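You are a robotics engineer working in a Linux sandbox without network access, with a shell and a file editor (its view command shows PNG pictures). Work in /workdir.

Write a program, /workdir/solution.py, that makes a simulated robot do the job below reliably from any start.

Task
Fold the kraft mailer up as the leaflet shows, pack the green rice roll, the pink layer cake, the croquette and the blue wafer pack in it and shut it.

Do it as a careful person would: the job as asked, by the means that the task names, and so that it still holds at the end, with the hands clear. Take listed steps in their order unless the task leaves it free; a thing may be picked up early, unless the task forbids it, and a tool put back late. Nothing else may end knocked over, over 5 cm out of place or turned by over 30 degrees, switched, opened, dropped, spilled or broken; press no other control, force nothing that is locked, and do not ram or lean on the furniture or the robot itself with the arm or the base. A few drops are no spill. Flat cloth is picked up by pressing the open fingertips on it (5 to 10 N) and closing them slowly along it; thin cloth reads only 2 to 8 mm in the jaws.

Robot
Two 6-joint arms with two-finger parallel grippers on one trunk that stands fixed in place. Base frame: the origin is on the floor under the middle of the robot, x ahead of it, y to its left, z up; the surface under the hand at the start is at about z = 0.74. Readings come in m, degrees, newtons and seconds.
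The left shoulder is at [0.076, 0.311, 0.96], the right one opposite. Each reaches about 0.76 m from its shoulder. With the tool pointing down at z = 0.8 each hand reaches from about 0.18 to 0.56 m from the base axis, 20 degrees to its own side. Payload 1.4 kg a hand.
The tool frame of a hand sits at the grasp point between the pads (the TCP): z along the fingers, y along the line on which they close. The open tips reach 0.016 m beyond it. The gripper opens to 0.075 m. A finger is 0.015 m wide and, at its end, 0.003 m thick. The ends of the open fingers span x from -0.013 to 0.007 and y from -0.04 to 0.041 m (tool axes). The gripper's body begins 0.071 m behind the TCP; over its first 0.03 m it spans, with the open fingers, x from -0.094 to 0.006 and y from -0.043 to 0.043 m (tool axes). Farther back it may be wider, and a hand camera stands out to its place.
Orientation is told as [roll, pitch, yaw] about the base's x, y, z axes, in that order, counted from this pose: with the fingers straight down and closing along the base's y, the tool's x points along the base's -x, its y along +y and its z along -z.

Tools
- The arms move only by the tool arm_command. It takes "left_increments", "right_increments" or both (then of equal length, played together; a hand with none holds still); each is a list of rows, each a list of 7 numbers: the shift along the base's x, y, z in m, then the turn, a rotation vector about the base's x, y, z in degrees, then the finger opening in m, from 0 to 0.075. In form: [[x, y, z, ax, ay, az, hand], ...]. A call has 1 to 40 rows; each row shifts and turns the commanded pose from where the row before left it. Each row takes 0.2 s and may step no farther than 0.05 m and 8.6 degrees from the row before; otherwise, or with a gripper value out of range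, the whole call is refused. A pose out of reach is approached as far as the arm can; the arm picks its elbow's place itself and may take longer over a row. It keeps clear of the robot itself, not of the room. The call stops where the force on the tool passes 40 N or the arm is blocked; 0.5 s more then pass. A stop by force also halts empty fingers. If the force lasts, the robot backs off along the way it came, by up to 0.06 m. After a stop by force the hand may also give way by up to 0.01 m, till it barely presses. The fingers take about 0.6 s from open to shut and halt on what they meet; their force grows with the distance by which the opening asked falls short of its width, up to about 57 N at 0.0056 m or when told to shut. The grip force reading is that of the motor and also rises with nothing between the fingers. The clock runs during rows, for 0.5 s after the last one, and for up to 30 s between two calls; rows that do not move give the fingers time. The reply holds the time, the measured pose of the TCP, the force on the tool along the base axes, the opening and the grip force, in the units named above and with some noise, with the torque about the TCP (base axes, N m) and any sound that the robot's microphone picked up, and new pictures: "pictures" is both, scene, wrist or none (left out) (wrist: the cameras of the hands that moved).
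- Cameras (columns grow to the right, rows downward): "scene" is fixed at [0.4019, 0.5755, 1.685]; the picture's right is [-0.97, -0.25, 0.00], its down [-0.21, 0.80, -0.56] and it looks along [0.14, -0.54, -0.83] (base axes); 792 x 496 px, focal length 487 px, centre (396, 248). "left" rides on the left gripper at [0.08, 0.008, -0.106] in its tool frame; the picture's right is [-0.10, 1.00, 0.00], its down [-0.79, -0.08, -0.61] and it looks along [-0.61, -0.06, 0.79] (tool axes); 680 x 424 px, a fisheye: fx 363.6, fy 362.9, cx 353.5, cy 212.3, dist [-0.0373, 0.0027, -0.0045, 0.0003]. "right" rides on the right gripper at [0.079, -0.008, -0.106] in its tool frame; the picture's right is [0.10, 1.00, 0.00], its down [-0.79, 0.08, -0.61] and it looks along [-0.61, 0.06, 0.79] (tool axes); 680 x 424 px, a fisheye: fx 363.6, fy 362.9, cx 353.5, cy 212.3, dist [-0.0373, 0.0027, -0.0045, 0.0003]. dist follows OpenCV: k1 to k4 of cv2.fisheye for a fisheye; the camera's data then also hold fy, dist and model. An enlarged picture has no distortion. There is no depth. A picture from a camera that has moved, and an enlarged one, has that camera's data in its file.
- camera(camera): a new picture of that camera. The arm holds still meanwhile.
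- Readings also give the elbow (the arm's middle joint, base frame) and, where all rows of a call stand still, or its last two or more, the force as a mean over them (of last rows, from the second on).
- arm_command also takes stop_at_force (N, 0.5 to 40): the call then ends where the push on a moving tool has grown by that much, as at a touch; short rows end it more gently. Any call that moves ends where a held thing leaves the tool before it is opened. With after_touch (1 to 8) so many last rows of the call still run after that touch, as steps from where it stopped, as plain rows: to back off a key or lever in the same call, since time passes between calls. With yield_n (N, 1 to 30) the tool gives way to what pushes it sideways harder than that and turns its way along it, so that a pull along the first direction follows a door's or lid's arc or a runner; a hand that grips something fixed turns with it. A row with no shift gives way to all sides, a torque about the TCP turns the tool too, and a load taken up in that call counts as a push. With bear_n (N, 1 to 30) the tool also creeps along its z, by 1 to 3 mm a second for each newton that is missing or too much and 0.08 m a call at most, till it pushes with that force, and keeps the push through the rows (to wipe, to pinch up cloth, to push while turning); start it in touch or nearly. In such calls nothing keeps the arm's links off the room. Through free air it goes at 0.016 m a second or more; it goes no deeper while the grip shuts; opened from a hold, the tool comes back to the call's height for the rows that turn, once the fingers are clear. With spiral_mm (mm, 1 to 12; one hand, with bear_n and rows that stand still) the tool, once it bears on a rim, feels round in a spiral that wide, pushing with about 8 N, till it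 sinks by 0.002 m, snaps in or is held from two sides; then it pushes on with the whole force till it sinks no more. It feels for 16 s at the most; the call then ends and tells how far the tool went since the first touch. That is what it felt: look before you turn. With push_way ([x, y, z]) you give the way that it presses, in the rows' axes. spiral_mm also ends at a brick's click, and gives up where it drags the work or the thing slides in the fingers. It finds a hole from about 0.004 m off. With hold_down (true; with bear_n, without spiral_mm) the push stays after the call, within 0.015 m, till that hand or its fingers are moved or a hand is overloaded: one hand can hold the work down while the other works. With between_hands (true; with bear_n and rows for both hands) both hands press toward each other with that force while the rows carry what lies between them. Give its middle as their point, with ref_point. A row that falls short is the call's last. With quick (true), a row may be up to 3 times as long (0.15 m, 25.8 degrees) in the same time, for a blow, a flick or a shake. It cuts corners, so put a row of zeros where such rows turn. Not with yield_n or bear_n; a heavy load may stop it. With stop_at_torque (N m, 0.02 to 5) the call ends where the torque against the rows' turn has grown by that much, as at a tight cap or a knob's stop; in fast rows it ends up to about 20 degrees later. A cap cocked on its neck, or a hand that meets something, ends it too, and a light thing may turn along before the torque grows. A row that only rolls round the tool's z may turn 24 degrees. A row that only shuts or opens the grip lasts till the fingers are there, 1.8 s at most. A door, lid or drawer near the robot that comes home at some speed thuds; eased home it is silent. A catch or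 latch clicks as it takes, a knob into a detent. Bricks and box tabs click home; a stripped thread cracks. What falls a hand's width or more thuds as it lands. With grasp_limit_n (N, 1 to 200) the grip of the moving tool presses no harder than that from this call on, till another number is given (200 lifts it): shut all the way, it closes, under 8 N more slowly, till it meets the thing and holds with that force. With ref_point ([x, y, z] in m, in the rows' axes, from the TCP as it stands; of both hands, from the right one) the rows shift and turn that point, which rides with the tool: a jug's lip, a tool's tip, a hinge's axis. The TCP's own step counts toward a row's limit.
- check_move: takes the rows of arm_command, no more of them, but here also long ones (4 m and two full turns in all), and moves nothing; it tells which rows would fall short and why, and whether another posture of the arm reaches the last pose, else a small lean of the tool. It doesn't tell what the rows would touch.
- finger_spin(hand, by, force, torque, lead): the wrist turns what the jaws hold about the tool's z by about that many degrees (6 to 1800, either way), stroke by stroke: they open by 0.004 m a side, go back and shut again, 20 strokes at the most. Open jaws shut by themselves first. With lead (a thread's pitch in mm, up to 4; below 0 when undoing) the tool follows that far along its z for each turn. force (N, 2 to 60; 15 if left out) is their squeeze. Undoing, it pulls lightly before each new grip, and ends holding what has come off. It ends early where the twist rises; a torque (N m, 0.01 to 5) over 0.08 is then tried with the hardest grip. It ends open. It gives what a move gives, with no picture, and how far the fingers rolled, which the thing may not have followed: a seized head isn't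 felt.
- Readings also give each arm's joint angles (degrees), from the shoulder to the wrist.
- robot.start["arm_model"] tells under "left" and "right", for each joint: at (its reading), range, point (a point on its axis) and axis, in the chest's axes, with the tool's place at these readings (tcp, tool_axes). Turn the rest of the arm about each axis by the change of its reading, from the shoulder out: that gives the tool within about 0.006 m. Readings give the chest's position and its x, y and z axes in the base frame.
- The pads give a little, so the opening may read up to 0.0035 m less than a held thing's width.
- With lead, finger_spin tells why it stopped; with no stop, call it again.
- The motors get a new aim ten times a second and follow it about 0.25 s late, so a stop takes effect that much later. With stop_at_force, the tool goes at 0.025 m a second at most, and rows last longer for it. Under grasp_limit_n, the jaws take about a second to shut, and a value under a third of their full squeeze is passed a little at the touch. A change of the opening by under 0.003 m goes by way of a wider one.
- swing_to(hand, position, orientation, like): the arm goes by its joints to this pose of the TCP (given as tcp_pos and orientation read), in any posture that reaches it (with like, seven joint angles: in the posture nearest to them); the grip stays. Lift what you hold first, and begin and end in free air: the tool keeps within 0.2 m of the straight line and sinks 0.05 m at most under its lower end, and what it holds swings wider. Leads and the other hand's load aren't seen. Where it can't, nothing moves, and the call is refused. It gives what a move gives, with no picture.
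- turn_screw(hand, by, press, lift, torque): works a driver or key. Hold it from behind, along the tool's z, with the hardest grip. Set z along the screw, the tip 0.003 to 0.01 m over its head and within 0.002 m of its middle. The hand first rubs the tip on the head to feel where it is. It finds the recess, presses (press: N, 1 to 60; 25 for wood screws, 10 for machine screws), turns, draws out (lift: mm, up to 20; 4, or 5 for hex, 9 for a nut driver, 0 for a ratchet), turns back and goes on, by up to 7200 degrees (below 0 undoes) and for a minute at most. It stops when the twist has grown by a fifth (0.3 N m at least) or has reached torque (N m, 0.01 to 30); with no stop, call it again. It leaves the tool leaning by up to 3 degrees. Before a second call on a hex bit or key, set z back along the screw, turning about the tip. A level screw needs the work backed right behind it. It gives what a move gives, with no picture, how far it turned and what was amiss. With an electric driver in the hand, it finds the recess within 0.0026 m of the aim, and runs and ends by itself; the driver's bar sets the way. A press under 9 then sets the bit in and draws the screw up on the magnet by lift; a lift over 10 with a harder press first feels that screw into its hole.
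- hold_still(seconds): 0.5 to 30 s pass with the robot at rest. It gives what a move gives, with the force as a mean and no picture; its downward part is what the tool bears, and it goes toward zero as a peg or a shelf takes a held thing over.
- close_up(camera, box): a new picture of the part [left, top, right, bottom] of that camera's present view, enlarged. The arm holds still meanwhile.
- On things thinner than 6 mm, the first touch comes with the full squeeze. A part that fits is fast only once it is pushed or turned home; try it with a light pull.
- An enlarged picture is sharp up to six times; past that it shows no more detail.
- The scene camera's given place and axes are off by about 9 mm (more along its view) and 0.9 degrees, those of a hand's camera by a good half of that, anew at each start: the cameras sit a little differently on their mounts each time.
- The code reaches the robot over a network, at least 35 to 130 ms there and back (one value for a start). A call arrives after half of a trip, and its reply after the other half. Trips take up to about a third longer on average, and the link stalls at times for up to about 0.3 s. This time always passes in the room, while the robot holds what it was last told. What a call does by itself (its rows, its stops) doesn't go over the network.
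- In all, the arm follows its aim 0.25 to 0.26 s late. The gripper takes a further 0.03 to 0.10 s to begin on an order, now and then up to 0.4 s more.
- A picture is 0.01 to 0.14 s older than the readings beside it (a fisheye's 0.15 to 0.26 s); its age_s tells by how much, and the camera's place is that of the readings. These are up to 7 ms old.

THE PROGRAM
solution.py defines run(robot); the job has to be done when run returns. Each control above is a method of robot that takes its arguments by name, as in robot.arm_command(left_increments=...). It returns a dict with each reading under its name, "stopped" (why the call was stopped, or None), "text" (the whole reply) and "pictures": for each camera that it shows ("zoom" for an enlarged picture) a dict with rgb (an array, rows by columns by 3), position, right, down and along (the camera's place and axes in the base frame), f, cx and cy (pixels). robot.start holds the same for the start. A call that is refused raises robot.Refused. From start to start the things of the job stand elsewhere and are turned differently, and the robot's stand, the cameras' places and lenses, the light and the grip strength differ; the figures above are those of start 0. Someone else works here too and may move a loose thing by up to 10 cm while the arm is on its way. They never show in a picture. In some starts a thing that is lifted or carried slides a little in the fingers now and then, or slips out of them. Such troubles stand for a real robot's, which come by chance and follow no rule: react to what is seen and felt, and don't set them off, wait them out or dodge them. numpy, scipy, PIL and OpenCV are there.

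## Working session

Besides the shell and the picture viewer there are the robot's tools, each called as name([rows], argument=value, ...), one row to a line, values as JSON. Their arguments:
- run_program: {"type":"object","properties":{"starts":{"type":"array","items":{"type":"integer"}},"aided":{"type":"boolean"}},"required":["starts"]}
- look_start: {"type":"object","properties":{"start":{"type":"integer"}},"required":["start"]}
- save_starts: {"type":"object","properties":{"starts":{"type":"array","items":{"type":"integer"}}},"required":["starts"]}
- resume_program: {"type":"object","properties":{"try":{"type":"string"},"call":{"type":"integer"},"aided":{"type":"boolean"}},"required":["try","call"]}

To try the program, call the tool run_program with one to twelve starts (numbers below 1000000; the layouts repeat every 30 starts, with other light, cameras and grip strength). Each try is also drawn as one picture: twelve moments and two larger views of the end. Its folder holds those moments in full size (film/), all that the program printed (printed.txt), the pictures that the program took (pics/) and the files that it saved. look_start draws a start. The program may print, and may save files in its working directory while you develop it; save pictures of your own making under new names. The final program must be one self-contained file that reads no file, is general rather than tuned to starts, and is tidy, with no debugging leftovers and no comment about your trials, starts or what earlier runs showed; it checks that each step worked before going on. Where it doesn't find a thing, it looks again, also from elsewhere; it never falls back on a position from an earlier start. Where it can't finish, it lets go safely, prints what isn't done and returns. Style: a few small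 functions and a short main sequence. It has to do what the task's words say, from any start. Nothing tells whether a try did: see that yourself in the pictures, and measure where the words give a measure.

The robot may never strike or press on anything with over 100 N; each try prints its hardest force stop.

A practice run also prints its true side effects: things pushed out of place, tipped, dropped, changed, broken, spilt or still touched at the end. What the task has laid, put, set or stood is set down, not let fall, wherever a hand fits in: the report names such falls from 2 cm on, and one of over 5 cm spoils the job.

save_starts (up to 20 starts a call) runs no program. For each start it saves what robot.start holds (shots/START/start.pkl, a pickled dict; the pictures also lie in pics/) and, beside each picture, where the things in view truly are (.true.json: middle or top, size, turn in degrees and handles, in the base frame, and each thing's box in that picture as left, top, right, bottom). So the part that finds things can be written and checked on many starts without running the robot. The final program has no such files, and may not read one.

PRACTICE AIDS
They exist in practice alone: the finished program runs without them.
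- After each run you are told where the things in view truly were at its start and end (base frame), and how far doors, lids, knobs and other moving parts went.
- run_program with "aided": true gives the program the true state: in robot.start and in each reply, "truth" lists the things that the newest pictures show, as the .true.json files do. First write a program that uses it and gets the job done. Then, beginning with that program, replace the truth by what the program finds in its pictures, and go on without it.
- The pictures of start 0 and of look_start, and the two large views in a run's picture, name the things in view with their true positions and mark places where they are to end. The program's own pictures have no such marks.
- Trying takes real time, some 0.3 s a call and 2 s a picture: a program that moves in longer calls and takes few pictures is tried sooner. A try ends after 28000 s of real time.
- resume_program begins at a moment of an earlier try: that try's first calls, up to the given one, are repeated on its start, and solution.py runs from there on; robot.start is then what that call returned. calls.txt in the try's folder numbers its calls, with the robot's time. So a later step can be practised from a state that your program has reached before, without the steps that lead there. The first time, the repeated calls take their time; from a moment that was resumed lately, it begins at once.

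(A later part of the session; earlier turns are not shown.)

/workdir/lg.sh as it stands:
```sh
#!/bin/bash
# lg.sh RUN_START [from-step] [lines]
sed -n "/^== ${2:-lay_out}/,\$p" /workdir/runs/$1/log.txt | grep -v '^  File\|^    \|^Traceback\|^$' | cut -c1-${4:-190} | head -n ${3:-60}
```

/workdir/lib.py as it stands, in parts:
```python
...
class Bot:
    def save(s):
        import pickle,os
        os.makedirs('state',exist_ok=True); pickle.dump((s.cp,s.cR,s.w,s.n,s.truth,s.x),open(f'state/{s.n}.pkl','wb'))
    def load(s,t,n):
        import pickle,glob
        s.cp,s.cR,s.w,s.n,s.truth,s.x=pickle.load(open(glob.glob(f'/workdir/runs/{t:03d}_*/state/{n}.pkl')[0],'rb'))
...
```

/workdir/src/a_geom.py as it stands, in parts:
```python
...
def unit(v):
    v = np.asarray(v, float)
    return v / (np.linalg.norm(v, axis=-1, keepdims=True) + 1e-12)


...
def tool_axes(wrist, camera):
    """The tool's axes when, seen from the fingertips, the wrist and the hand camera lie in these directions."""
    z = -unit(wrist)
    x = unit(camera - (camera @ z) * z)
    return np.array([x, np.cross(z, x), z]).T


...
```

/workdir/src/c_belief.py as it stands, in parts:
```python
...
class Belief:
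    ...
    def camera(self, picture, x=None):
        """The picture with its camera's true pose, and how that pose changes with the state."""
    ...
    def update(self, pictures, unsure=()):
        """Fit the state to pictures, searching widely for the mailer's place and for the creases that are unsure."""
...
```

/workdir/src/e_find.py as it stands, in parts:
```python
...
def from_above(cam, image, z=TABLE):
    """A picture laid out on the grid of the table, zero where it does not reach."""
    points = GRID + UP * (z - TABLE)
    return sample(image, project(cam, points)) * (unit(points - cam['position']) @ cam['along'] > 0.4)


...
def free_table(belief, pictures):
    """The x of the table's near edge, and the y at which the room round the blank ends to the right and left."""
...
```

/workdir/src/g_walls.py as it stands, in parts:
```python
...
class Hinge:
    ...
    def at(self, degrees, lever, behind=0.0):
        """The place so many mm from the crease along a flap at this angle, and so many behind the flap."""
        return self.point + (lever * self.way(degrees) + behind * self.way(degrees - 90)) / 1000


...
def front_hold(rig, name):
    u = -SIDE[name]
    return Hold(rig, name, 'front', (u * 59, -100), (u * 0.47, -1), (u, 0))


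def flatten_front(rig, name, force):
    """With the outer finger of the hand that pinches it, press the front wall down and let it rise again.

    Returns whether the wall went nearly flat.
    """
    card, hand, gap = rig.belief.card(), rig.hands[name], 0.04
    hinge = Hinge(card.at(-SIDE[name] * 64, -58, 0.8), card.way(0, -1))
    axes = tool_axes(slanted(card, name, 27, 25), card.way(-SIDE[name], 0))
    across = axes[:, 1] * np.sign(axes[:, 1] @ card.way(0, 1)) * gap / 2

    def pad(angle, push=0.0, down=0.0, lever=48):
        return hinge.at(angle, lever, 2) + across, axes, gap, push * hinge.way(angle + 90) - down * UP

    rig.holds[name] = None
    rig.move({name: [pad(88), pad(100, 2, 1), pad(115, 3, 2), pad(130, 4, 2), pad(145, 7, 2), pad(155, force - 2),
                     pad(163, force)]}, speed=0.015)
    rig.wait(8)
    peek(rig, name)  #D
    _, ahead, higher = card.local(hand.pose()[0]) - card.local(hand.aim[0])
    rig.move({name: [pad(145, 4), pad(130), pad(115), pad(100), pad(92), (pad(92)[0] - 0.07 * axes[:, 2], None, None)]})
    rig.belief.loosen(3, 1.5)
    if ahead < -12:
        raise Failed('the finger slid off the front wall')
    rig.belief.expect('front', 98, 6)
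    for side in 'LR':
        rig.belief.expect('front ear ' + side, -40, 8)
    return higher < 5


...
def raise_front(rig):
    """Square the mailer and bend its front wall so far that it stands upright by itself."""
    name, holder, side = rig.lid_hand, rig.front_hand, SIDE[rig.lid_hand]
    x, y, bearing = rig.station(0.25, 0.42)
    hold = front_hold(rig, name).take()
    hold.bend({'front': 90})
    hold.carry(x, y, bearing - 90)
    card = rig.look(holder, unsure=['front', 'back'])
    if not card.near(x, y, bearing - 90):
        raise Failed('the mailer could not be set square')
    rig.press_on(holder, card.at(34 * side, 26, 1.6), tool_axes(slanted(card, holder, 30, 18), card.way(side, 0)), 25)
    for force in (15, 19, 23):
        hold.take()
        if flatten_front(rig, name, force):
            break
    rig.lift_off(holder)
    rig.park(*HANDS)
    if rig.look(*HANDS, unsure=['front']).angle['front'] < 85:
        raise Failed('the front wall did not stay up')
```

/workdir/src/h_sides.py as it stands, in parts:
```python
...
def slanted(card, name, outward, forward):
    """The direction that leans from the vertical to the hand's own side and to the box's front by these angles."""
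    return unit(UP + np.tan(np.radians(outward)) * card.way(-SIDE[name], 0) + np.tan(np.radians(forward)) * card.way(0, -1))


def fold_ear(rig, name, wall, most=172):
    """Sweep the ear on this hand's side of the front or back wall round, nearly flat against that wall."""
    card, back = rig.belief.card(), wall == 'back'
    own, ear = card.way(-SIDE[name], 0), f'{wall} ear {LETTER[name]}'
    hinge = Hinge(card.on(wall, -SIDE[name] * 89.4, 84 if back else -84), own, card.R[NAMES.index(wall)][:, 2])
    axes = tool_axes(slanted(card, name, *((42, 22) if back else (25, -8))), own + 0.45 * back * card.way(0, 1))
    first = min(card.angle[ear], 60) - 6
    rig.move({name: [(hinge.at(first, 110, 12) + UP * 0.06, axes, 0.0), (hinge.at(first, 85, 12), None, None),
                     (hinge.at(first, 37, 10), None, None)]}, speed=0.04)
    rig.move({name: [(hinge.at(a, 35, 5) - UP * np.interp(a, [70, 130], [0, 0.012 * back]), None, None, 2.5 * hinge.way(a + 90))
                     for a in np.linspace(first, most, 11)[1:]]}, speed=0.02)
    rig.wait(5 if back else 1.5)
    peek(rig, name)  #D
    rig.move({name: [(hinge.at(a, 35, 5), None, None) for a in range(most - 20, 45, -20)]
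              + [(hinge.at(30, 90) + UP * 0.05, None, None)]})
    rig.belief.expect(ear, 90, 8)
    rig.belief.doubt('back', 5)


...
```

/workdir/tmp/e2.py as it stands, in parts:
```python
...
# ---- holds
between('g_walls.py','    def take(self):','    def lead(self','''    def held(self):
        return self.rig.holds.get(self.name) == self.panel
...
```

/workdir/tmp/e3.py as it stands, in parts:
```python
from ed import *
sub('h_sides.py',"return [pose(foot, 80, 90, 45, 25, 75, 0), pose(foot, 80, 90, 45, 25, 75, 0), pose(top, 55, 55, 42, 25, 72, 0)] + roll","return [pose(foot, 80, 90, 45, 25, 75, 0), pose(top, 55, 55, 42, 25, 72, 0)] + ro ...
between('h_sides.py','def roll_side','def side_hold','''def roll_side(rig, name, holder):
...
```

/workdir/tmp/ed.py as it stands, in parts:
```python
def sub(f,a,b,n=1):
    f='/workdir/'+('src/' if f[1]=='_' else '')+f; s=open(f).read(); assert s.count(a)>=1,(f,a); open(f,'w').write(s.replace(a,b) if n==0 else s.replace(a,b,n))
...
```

resume_program(try="084_start11", call=152, aided=true)

```text
start 11: the program ran to its end; ended at 389 s after 78 calls; force stops 0; side effects: order box right side is still touched; order box right inner is still touched; picture: runs/091_start11/film.png
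truly, at the start (base frame, m): kraft mailer middle [0.358, 0.036, 0.741], turned -78.0 degrees; green rice roll middle [0.494, 0.461, 0.754], turned 170.0 degrees; kraft mailer inside top [0.362, 0.037, 0.742], turned -78.0 degrees; pink layer cake middle [0.475, 0.384, 0.754], turned 161.0 degrees; croquette middle [0.291, -0.329, 0.754], turned -32.0 degrees; blue wafer pack middle [0.33, -0.259, 0.753], turned -23.0 degrees; kraft mailer right front ear middle [0.295, -0.095, 0.741], turned to -0.0 degrees (shut 90.0, open 0.0); kraft mailer front wall middle [0.271, 0.018, 0.741], turned to 0.0 degrees (shut 90.0, open 0.0); kraft mailer left wall top middle [0.326, 0.189, 0.741], turned to 0.0 degrees (shut 90.0, open 0.0); kraft mailer left inner wall middle [0.32, 0.221, 0.741], turned to 0.0 degrees (shut 90.0, open 0.0); kraft mailer right outer wall middle [0.382, -0.085, 0.741], turned to -0.0 degrees (shut 90.0, open 0.0); kraft mailer left outer wall middle [0.333, 0.156, 0.741], turned to -0.0 degrees (shut 90.0, open 0.0); kraft mailer right wall top middle [0.389, -0.117, 0.741], turned to 0.0 degrees (shut 90.0, open 0.0); kraft mailer left back ear middle [0.42, 0.166, 0.741], turned to 0.0 degrees (shut 90.0, open 0.0); kraft mailer right inner wall middle [0.395, -0.15, 0.741], turned to 0.0 degrees (shut 90.0, open 0.0); kraft mailer left front ear middle [0.249, 0.131, 0.741], turned to -0.0 degrees (shut 90.0, open 0.0)
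truly, at the end (base frame, m): kraft mailer middle [0.424, 0.06, 0.742], turned -84.0 degrees; green rice roll middle [0.494, 0.461, 0.754], turned 170.0 degrees; pink layer cake middle [0.475, 0.384, 0.754], turned 161.0 degrees; kraft mailer right inner wall middle [0.434, -0.028, 0.773], turned to 91.4 degrees (shut 90.0, open 0.0); kraft mailer right outer wall middle [0.434, -0.032, 0.772], turned to 90.0 degrees (shut 90.0, open 0.0); kraft mailer right front ear middle [0.403, -0.033, 0.77], turned to 89.6 degrees (shut 90.0, open 0.0); kraft mailer right wall top middle [0.434, -0.03, 0.803], turned to 89.1 degrees (shut 90.0, open 0.0); kraft mailer front wall middle [0.367, 0.053, 0.773], turned to 91.1 degrees (shut 90.0, open 0.0); kraft mailer right lid wing middle [0.491, -0.042, 0.861], turned to 0.6 degrees (shut 90.0, open 0.0); kraft mailer back wall middle [0.481, 0.066, 0.773], turned to 91.1 degrees (shut 90.0, open 0.0); kraft mailer lid middle [0.479, 0.064, 0.861], turned to 0.6 degrees (shut 90.0, open 0.0); kraft mailer left inner wall middle [0.415, 0.146, 0.775], turned to 91.1 degrees (shut 90.0, open 0.0); kraft mailer left front ear middle [0.383, 0.145, 0.772], turned to 89.5 degrees (shut 90.0, open 0.0); kraft mailer left outer wall middle [0.414, 0.151, 0.774], turned to 89.6 degrees (shut 90.0, open 0.0); kraft mailer left wall top middle [0.415, 0.148, 0.805], turned to 89.2 degrees (shut 90.0, open 0.0); kraft mailer tuck flap middle [0.477, 0.063, 0.946], turned to -0.3 degrees (shut 90.0, open 0.0)
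truly, parts that move: kraft mailer right front ear turns from 90 (shut) to 0 (open) degrees: -0 at the start, -0 to 96.2 on the way, 89.6 at the end; kraft mailer front wall turns from 90 (shut) to 0 (open) degrees: 0 at the start, 0 to 91.2 on the way, 91.1 at the end; kraft mailer left wall top turns from 90 (shut) to 0 (open) degrees: 0 at the start, -0.1 to 90.8 on the way, 89.2 at the end; kraft mailer left inner wall turns from 90 (shut) to 0 (open) degrees: 0 at the start, 0 to 107.6 on the way, 91.1 at the end; kraft mailer right outer wall turns from 90 (shut) to 0 (open) degrees: -0 at the start, -0 to 90 on the way, 90 at the end; kraft mailer left outer wall turns from 90 (shut) to 0 (open) degrees: -0 at the start, -0 to 90 on the way, 89.6 at the end; kraft mailer right wall top turns from 90 (shut) to 0 (open) degrees: 0 at the start, 0 to 89.1 on the way, 89.1 at the end; kraft mailer left back ear turns from 90 (shut) to 0 (open) degrees: 0 at the start, 0 to 101.2 on the way, 89.5 at the end
DONE
```

```bash
cd /workdir; ./lg.sh 091_start11 first_side 60 230
```

```text
== first_side 152
155 l106 0.96 E(423,57,-84) T-E(2,2,-0) feL 96/89 beL 101/91 feR 96/89
take left back ear L [1.9 0.1 1.8]
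162 r156 0.99 E(421,53,-84) T-E(3,6,1) tilt1 back 92/93 feL 96/89 beL 90/90
171 peek E(421,53,-84) T-E(2,7,0) feL 96/89 oR 9/1 tR 8/-1 iR 8/1 | tip [199. -17.   9.] aim [196. -15.  12.] F [2. 1. 1.] back B 89.9 Fr None 88.5
177 peek E(421,53,-84) T-E(-4,11,-4) feL 96/89 beL 94/90 feR 96/89 oR 87/1 tR 88/-1 iR 10/1 | tip [ 65. -17.  47.] aim [ 65. -15.  52.] F [ 0. -0.  1.] back B 91.3 Fr None 90
182 peek E(421,53,-84) T-E(-0,12,-1) feL 96/89 feR 90/89 oR 89/1 tR 82/-1 iR 89/1 | tip [ 78. -12.  19.] aim [ 89. -15.  13.] F [ 1. -2.  1.] B 91.3 Fr 91.1 rolled
187 peek E(421,53,-84) T-E(-0,12,-1) feL 96/89 oR 90/1 tR 76/-1 iR 104/1 | tip [ 82. -15.  15.] aim [ 89. -15.  10.] F [ 2. -4. 17.] 0.0064 0
192 peek E(421,53,-84) T-E(-0,11,-1) feL 96/89 oR 90/1 tR 80/-1 iR 100/1 | tip [ 83. -14.  14.] aim [ 89. -15.  10.] F [ 2. -3. 20.] 0.0064 0
  ! 196  heard: click, click
198 peek E(421,53,-84) T-E(-1,10,1) feL 96/89 oR 90/1 tR 88/-1 | tip [ 84. -14.  13.] aim [ 89. -15.  10.] F [ 2. -3. 23.] 0.006 2
== second_side 200
202 l73 0.97 E(416,59,-83) T-E(2,3,0) feL 96/89 iR 92/90
211 peek E(416,59,-83) T-E(7,2,0) tilt1 feL 96/89 oL 10/1 tL 7/-2 iL 7/0 | tip [-198.  -18.   10.] aim [-196.  -15.   12.] F [-1. -0.  0.] back B 91.2 Fr 91.1 88.5
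217 peek E(416,59,-83) T-E(7,2,0) tilt1 feL 96/89 oL 90/1 tL 89/-2 iL 10/0 | tip [-67. -19.  46.] aim [-65. -15.  52.] F [-1.  0.  1.] back B None Fr 91.1 90
222 peek E(416,59,-83) T-E(8,1,0) feL 90/89 beL 90/90 oL 89/1 tL 90/-2 iL 78/0 | tip [-82. -14.  17.] aim [-89. -15.  13.] F [-3. -2.  3.] B 91.2 Fr 91.1 rolled
  ! 225  heard: click, click
227 peek E(416,59,-83) T-E(8,-0,-1) oL 90/1 tL 89/-2 iL 91/0 | tip [-88. -15.  12.] aim [-89. -15.  10.] F [-1. -3. 17.] 0.0059 4
== end 230
```

```bash
cd /workdir; cd tmp; python - <<'E'
from ed import *
f='g_walls.py'
sub(f,"card.at(34 * side, 26, 1.6), tool_axes(slanted(card, holder, 30, 18)","card.at(40 * side, 26, 1.6), tool_axes(slanted(card, holder, 38, 18)")
sub(f,"(u * 59, -100), (u * 0.47, -1)","(u * 59, -100), (u * 0.53, -1)")
sub(f,"slanted(card, name, 27, 25)","slanted(card, name, 29, 25)")
sub('h_sides.py',"(42, 22) if back else (25, -8)","(42, 22) if back else (32, -8)")
E
cd ..; python reach.py "[(-0.3,0.3),(-0.4,0.09,0.156),(-0.396,0.02,0.168),(-0.18,0.4),(-0.3,0.3,0.31)]"; ./lg.sh 084_start27 turn_round 70 260; ./lg.sh 084_start25 turn_round 24 260
```

```text
room (-0.3, 0.3) y 0.00 0.00 0.00 edge 0.26
    gaps {'raise_back': 47, 'raise_front': 41, 'first_ears': 39, 'second_ears': 39, 'tuck_in': 34, 'shut_lid': 51}
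room (-0.4, 0.09) y -0.15 -0.15 -0.08 edge 0.156
    gaps {'raise_back': 47, 'raise_front': 41, 'first_ears': 39, 'second_ears': 39, 'tuck_in': 34, 'shut_lid': 51}
    ('raise_back', 'r') 0.012 0.450 [-36, 57, 72, 88, 49, -52]
    ('second_ears', 'r') 0.037 0.361 [-25, 19, 127, 21, 47, -118]
    ('right_wing', 'r') 0.007 0.479 [-6, 46, 58, 88, 61, -1]
room (-0.396, 0.02) y -0.19 -0.19 -0.15 edge 0.168
    gaps {'raise_back': 47, 'raise_front': 41, 'first_ears': 39, 'second_ears': 39, 'tuck_in': 34, 'shut_lid': 51}
    ('raise_back', 'r') 0.046 0.466 [-41, 61, 65, 88, 52, -56]
    ('second_ears', 'r') 0.056 0.366 [-32, 18, 128, 24, 46, -118]
    ('place green', 'l') 0.000 0.503 
    ('place pink ', 'l') 0.042 0.516 [50, 78, 15, 88, 94, -41]
    ('right_wing', 'r') 0.065 0.503 [-19, 62, 41, 88, 50, 26]
    ('shut_lid', 'l') 0.039 0.516 [46, 69, 15, 86, 76, -42]
room (-0.18, 0.4) y 0.07 0.07 0.00 edge 0.26
    gaps {'raise_back': 47, 'raise_front': 41, 'first_ears': 39, 'second_ears': 39, 'tuck_in': 34, 'shut_lid': 51}
room (-0.3, 0.3) y 0.00 0.00 0.00 edge 0.31
    gaps {'raise_back': 47, 'raise_front': 41, 'first_ears': 39, 'second_ears': 39, 'tuck_in': 34, 'shut_lid': 51}
== turn_round 74
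76 l79 0.89>0.94 JUMP {'x': -8, 'y': 15} E(339,-63,-176) T-E(4,-27,-1) front 30/41
take left front [-0.7 -0.8 -0.1]
  ! 79 stopped in row 12 (left hand): the held thing left the tool; the commanded pose is now the 
84 r123 -0.62>0.90 JUMP {'x': -45, 'y': 60, 'yaw': -54} E(348,-118,-179) T-E(-2,-7,-0) front 36/78 back 78/82
89 l94 r159 0.96>0.97 JUMP {'back': -8} E(351,-119,-179) T-E(-5,-6,-0)
RETRY turn_round the mailer could not be turned round
98 l99 r105 s196 0.96 E(351,-119,-179) T-E(-5,-6,-0)
100 l108 1.00 E(354,-123,-179) T-E(-8,-2,-0)
take left front [-0.3 -1.3  0.9]
107 r136 0.99 E(397,-192,-122) T-E(-5,-5,-1) front 77/76
112 l169 r140 1.00 E(398,-193,-124) T-E(-5,-5,-0)
== raise_front 112
  ! 113  right hand out of reach, approached as far as the arm can: row 9 (row 9: the arm would meet the robot's body; short by 0.024 m and
114 r160 1.00 E(398,-191,-124) T-E(-5,-7,0) front 49/49
  ! 115  right hand out of reach, approached as far as the arm can: row 1 (row 1: the arm would meet the robot's body; short by 0.009 m and
  ! 116  right hand out of reach, approached as far as the arm can: row 3 (row 3: the arm would meet the robot's body; short by 0.009 m and
take right front [  6.6  -7.4 -27.9]
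RETRY raise_front the right fingers landed on an edge
  ! 120  right hand out of reach, approached as far as the arm can: row 4 (row 4: the arm would meet the robot's body; short by 0.012 m and
125 l183 r184 s228 0.93 E(402,-194,-123) T-E(-9,-4,-1)
  ! 126  right hand out of reach, approached as far as the arm can: row 9 (row 9: the arm would meet the robot's body; short by 0.024 m and
127 r159 0.99 E(399,-194,-124) T-E(-6,-4,0)
  ! 128  right hand out of reach, approached as far as the arm can: row 1 (row 1: the arm would meet the robot's body; short by 0.013 m and
  ! 129  right hand out of reach, approached as far as the arm can: row 3 (row 3: the arm would meet the robot's body; short by 0.015 m and
RETRY raise_front a hand could not get to where it is needed
  ! 133  right hand out of reach, approached as far as the arm can: row 3 (row 3: the arm would meet the robot's body; short by 0.005 m and
138 l170 r188 s229 0.93 E(400,-196,-124) T-E(-7,-2,-0)
  ! 139  right hand out of reach, approached as far as the arm can: row 9 (row 9: the arm would meet the robot's body; short by 0.003 m and
140 r165 0.99 E(398,-195,-124) T-E(-5,-3,0)
  ! 141  right hand out of reach, approached as far as the arm can: row 1 (row 1: the arm would meet the robot's body; short by 0.011 m and
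  ! 142  right hand out of reach, approached as far as the arm can: row 3 (row 3: the arm would meet the robot's body; short by 0.013 m and
take right front [  6.   -6.8 -31.4]
RETRY raise_front the right fingers landed on an edge
  ! 146  right hand out of reach, approached as far as the arm can: row 3 (row 3: the arm would meet the robot's body; short by 0.008 m and
151 l171 r211 s193 0.93 E(400,-196,-124) T-E(-7,-2,-0)
FAILED the right fingers landed on an edge
== turn_round 69
71 l68 0.68>0.72 JUMP {'y': 22, 'yaw': -6} E(365,-27,172) T-E(-3,-30,5) front 31/41
take left front [ 0.3 -1.   2.2]
78 r203 0.99 E(410,-169,240) T-E(-4,-12,-1) front 76/77
83 l170 r207 0.99 E(419,-173,241) T-E(-3,-12,-2)
== raise_front 83
  ! 84  right hand out of reach, approached as far as the arm can: row 9 (row 9: the arm would meet the robot's body; short by 0.008 m and
85 r116 0.97 E(421,-172,241) T-E(-5,-13,-2) front 46/46 back 84/84
  ! 86  right hand out of reach, approached as far as the arm can: row 1 (row 1: the arm would meet the robot's body; short by 0.005 m and
  ! 87  right hand out of reach, approached as far as the arm can: row 2 (row 2: the arm would meet the robot's body; short by 0.009 m and
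RETRY raise_front a hand could not get to where it is needed
  ! 91  right hand out of reach, approached as far as the arm can: row 3 (row 3: the arm would meet the robot's body; short by 0.005 m and
96 l192 r162 s165 0.94 E(420,-173,241) T-E(-4,-12,-2)
98 r112 0.97 E(420,-173,241) T-E(-4,-12,-2)
take right front [ 2.6 -3.3 -1.1]
103 l202 0.99 E(403,-161,255) T-E(-4,-11,-2) front 88/90 back 81/83
  ! 104  left hand out of reach, approached as far as the arm can: row 6 (row 6: the arm would meet the other arm; short by 0.022 m and 3.0
110 peek E(403,-161,255) T-E(-2,-21,-3) front 164/90 feL -79/0 feR -79/1 | tip [72. -1. 19.] aim [64.  5. 25.] F [ 1. -6. 16.]
115 l187 r171 0.98 E(402,-169,253) T-E(-1,-14,-1) feL -45/-44 feR -45/-44
== first_ears 115
117 r156 0.99 E(402,-169,253) T-E(-1,-14,-1) front 97/99
take right front [ 2.3 -1.1 -1. ]
121 l174 0.99 E(401,-174,252) T-E(-4,-9,-1) front 90/91
125 peek E(401,-174,252) T-E(-5,-15,-3) back 69/82 beL 166/-10 | tip [-57.  58.  21.] aim [-55.  52.  16.] F [-1. -3.  0.]
```

```bash
cd /workdir; python - <<'E'
import json,glob,numpy as np,cv2
im=np.full((5*330,6*300,3),255,np.uint8)
from PIL import Image
rows=[]
for s in range(30):
    T={}
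    trays=[]
    for f in glob.glob(f'shots/{s}/pics/*.true.json'):
        d=json.load(open(f)); d=d if isinstance(d,list) else d.get('things',d)
        for t in d:
            if 'tray' in t['name']:
                if not any(np.allclose(t['centre'],u['centre']) for u in trays): trays.append(t)
            T[t['name']]=t
    ox,oy=(s%5)*360+180,(s//5)*270+260
    P=lambda x,y:(int(ox-y*260),int(oy-x*330*260/330))
    def rect(c,yaw,a,b,col):
        R=np.array([[np.cos(np.radians(yaw)),-np.sin(np.radians(yaw))],[np.sin(np.radians(yaw)),np.cos(np.radians(yaw))]])
        pts=[P(*(np.array(c[:2])+R@[i*a/2,j*b/2])) for i,j in((1,1),(1,-1),(-1,-1),(-1,1))]
        cv2.polylines(im,[np.array(pts)],True,col,1)
    for t in trays: rect(t['centre'],t['yaw'],*t['size'][:2],(0,0,0))
    for n,t in T.items():
        if n in('green rice roll','pink layer cake','croquette','blue wafer pack'): rect(t['centre'],t['yaw'],*t['size'][:2],(0,150,0))
        if 'leaflet' in n or 'stand' in n: rect(t['centre'],t.get('yaw',0),*t['size'][:2],(0,0,255))
    rect([0.442,0],0,0.116,0.184,(255,0,0))
    for y in(0.311,-0.311): cv2.circle(im,P(0.076,y),4,(0,0,0),-1)
    cv2.putText(im,str(s),(ox-10,oy-20),0,0.6,(0,0,0),2)
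Image.fromarray(im).save('tmp/v.png'); print(T.keys())
E
```

```text
dict_keys(['kraft mailer', 'green rice roll', 'kraft mailer inside', 'pink layer cake', 'croquette', 'blue wafer pack', 'kraft mailer left front ear', 'kraft mailer left wall top', 'kraft mailer left outer wall', 'kraft mailer left inner wall', 'kraft mailer front wall', 'kraft mailer left back ear', 'kraft mailer back wall', 'snack tray', 'kraft mailer right front ear', 'kraft mailer right inner wall'])
```

View /workdir/tmp/v.png

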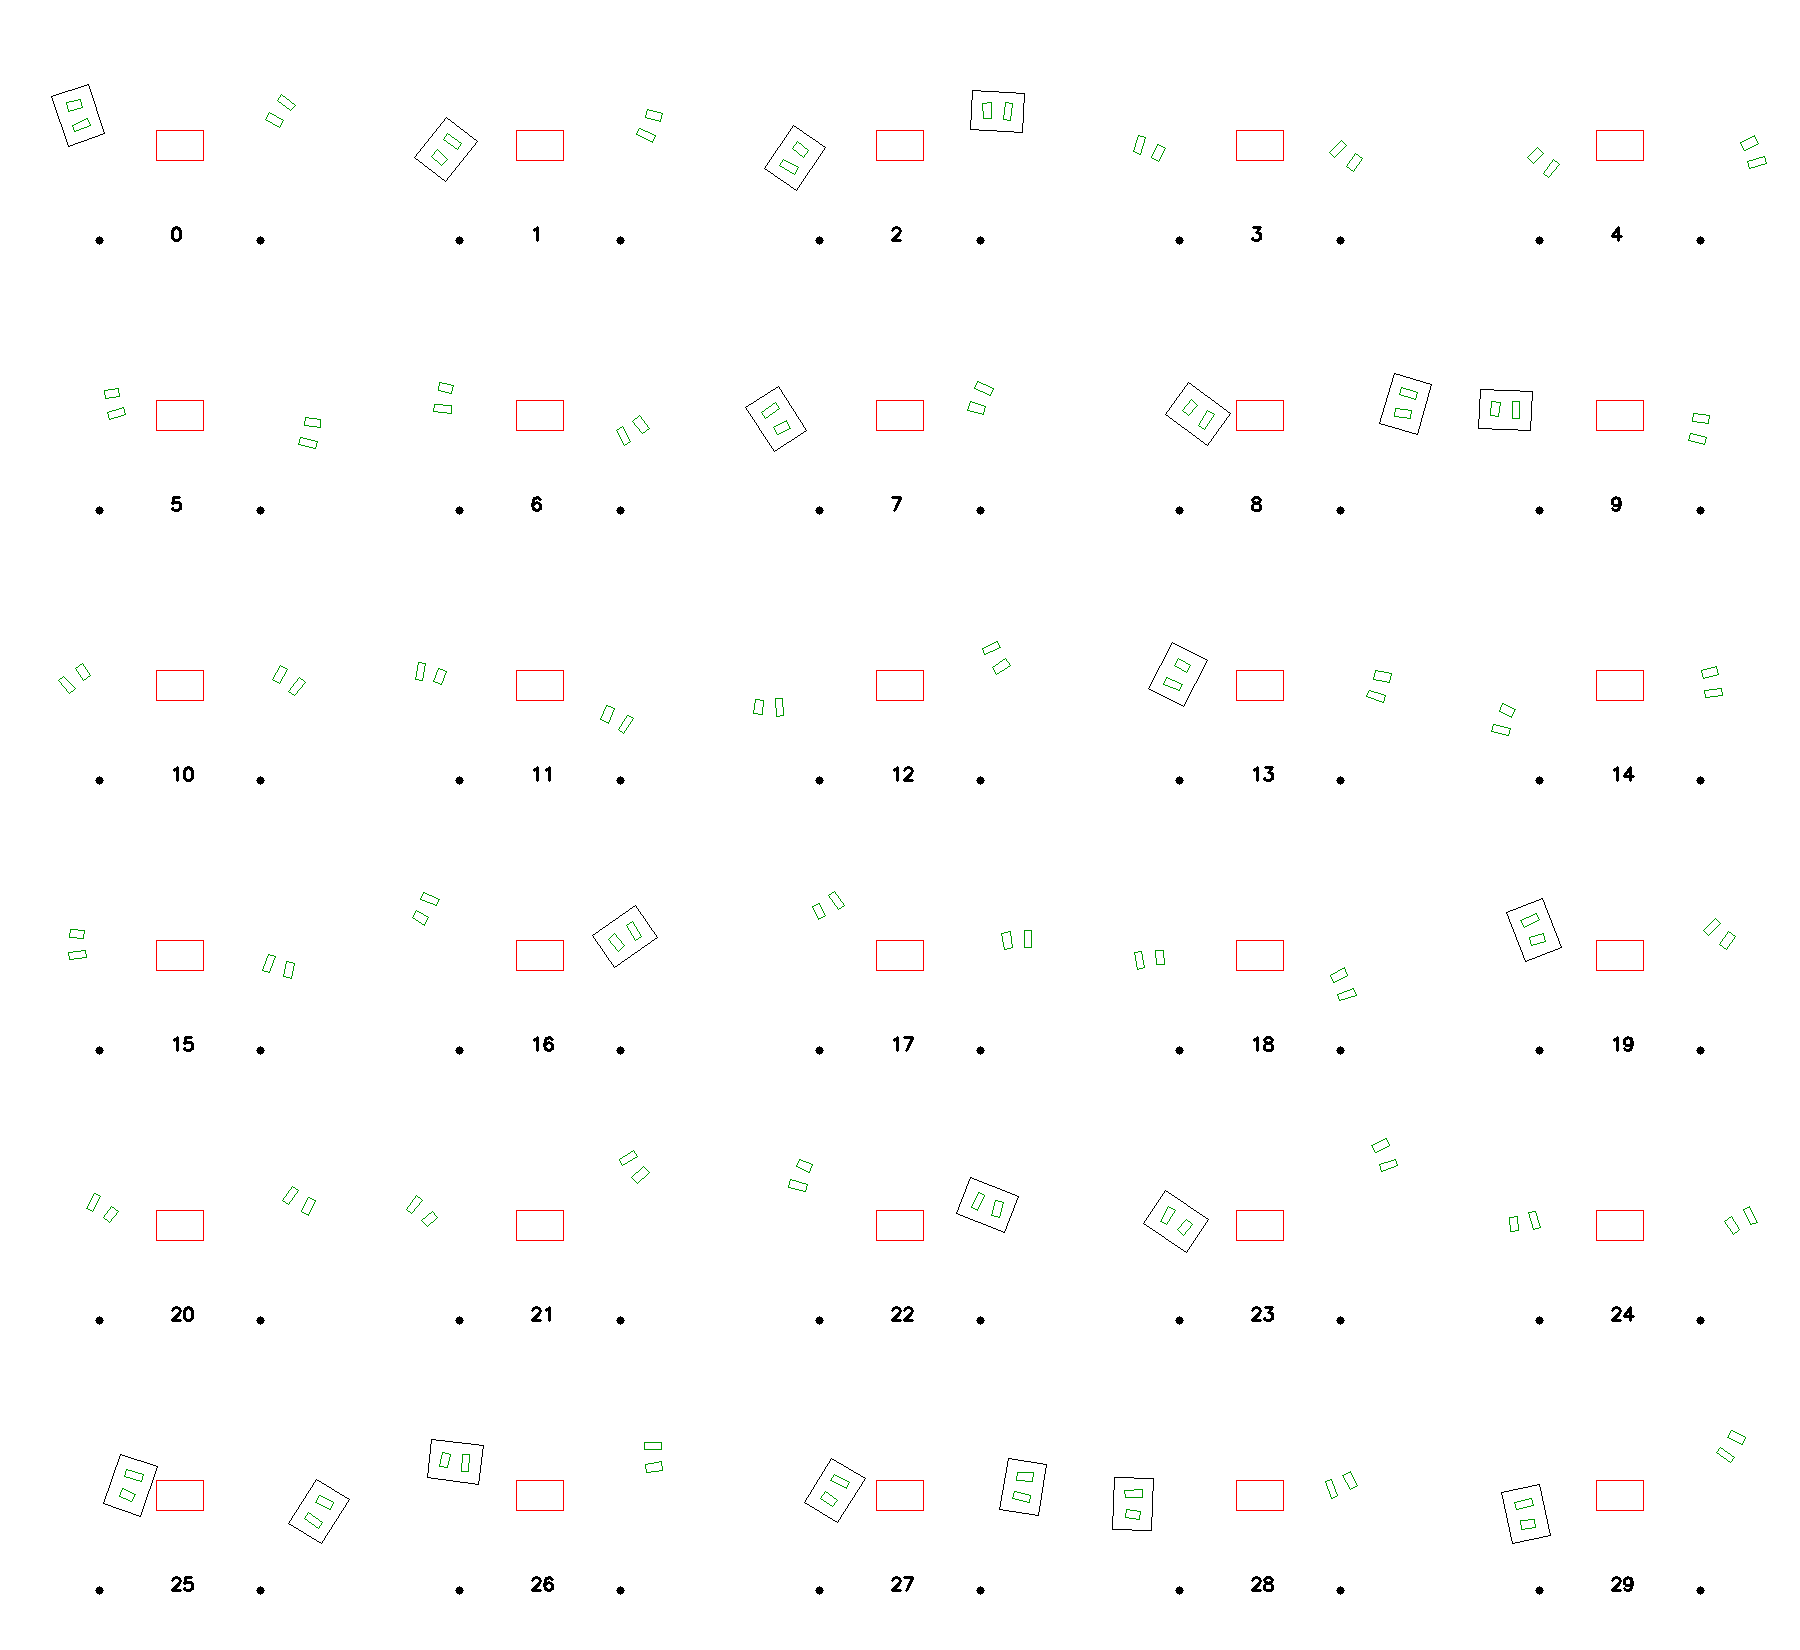

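```bash
cd /workdir; cat > tmp/room.py <<'E'
import sys,glob,json; sys.path.insert(0,'/workdir')
from dev import *
def truth(s):
    T={}
    for f in glob.glob(f'/workdir/shots/{s%30}/pics/*.true.json'):
        for t in json.load(open(f)): T[t['name']]=t
    out=[]
    for a,b in(('croquette','blue wafer pack'),('green rice roll','pink layer cake')):
        if a not in T or b not in T: out.append(None); continue
        A,B=np.array(T[a]['centre'][:2]),np.array(T[b]['centre'][:2]); d=unit(A-B); n=np.array([-d[1],d[0]])
        C=np.array([(A+B)/2+i*0.1*d+j*0.075*n for i in np.linspace(-1,1,21) for j in np.linspace(-1,1,21)]); C=C[C[:,0]<0.62]
        out.append(round(float(C[:,1].max() if a=='croquette' else C[:,1].min()),3))
    return out
def first(d):
    fs=sorted(glob.glob(d+'/bp/*.pkl'))
    return fs[0] if fs and int(fs[0][-8:-4])<8 else None
if __name__=='__main__':
  ims=[]
  for d in sorted(sum([glob.glob(f'/workdir/runs/{p}*') for p in sys.argv[1:]],[])):
    f=first(d)
    if not f: continue
    b,pics,uns,T=pickle.load(open(f,'rb')); b.update(pics); s=int(d.split('start')[-1])
    print(d.split('/')[-1],np.round(free_table(b,pics),3).tolist(),truth(s),flush=True)
    if s in(11,27): ims.append(np.hstack([from_above(b.camera(p)[0],p['rgb'].astype(np.float32).transpose(2,0,1)[0])[::-1,::-1,None]*0+np.stack([from_above(b.camera(p)[0],p['rgb'][...,k].astype(np.float32)) for k in range(3)],-1)[::-1,::-1] for p in pics]))
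  if ims: Image.fromarray(np.vstack(ims).astype(np.uint8)).resize((1035*3//2,188*len(ims)*3//2)).save('/workdir/tmp/v.png')
E
python tmp/room.py 080 084 083 086 087 2>&1 | tail -40
```

```text
Traceback (most recent call last):
  File "/workdir/tmp/room.py", line 23, in <module>
    print(d.split('/')[-1],np.round(free_table(b,pics),3).tolist(),truth(s),flush=True)
                                                                   ~~~~~^^^
  File "/workdir/tmp/room.py", line 6, in truth
    for t in json.load(open(f)): T[t['name']]=t
                                   ~^^^^^^^^
TypeError: string indices must be integers, not 'str'
```

View /workdir/tmp/v.png

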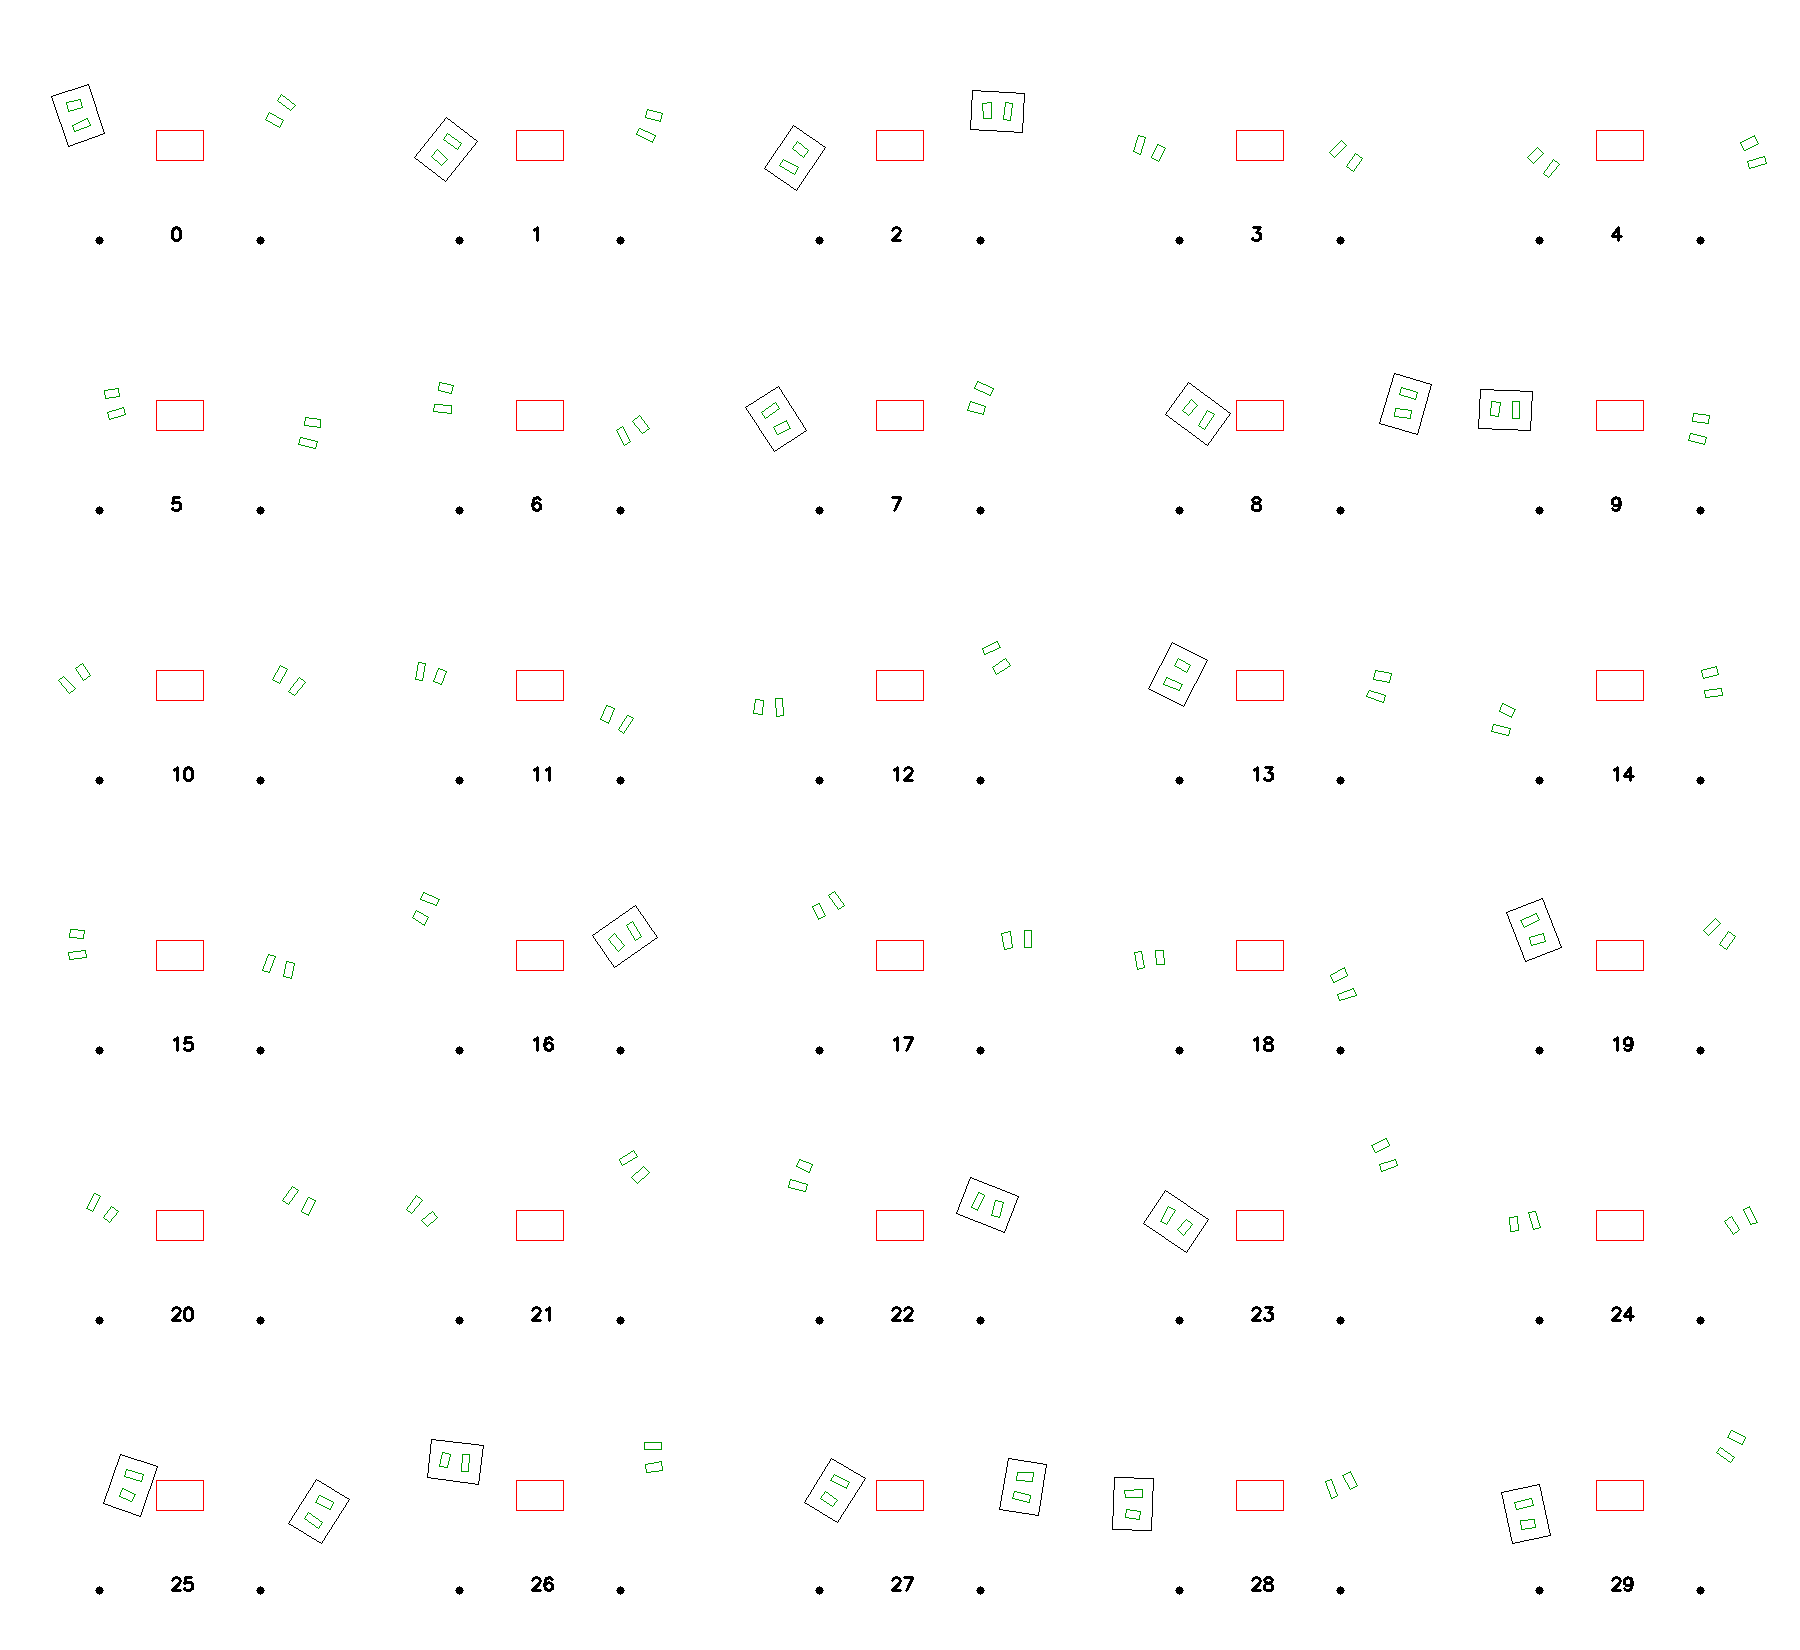

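```bash
cd /workdir; sed -i "s/for t in json.load(open(f)): /for t in json.load(open(f))['things']: /" tmp/room.py; python tmp/room.py 080 084 083 086 087 2>&1 | tail -40
```

```text
080_start0 [0.312, -0.28, 0.292] [-0.267, 0.289]
080_start11 [0.164, 0.044, 0.048] [-0.17, 0.307]
080_start22 [0.312, -0.228, 0.304] [-0.217, 0.306]
080_start23 [0.316, -0.4, 0.208] [-0.435, 0.197]
080_start25 [0.156, -0.4, 0.088] [-0.419, 0.086]
080_start29 [0.216, -0.332, 0.268] [-0.311, 0.267]
080_start3 [0.16, -0.216, 0.312] [-0.207, 0.306]
080_start8 [0.26, -0.4, 0.12] [-0.461, 0.113]
083_start16 [0.312, -0.22, 0.356] [-0.202, 0.361]
083_start21 [0.312, -0.312, 0.34] [-0.309, 0.329]
083_start22 [0.312, -0.228, 0.304] [-0.217, 0.306]
083_start23 [0.316, -0.4, 0.208] [-0.435, 0.197]
083_start26 [0.264, -0.356, 0.22] [-0.361, 0.219]
083_start29 [0.216, -0.328, 0.272] [-0.311, 0.267]
084_start0 [0.312, -0.28, 0.292] [-0.267, 0.289]
084_start11 [0.164, 0.044, 0.048] [-0.17, 0.307]
084_start21 [0.312, -0.312, 0.34] [-0.309, 0.329]
084_start22 [0.312, -0.228, 0.304] [-0.217, 0.306]
084_start23 [0.316, -0.4, 0.208] [-0.435, 0.197]
084_start25 [0.156, -0.4, 0.088] [-0.419, 0.086]
084_start27 [0.168, -0.396, 0.02] [-0.384, 0.135]
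084_start29 [0.216, -0.328, 0.272] [-0.311, 0.267]
```

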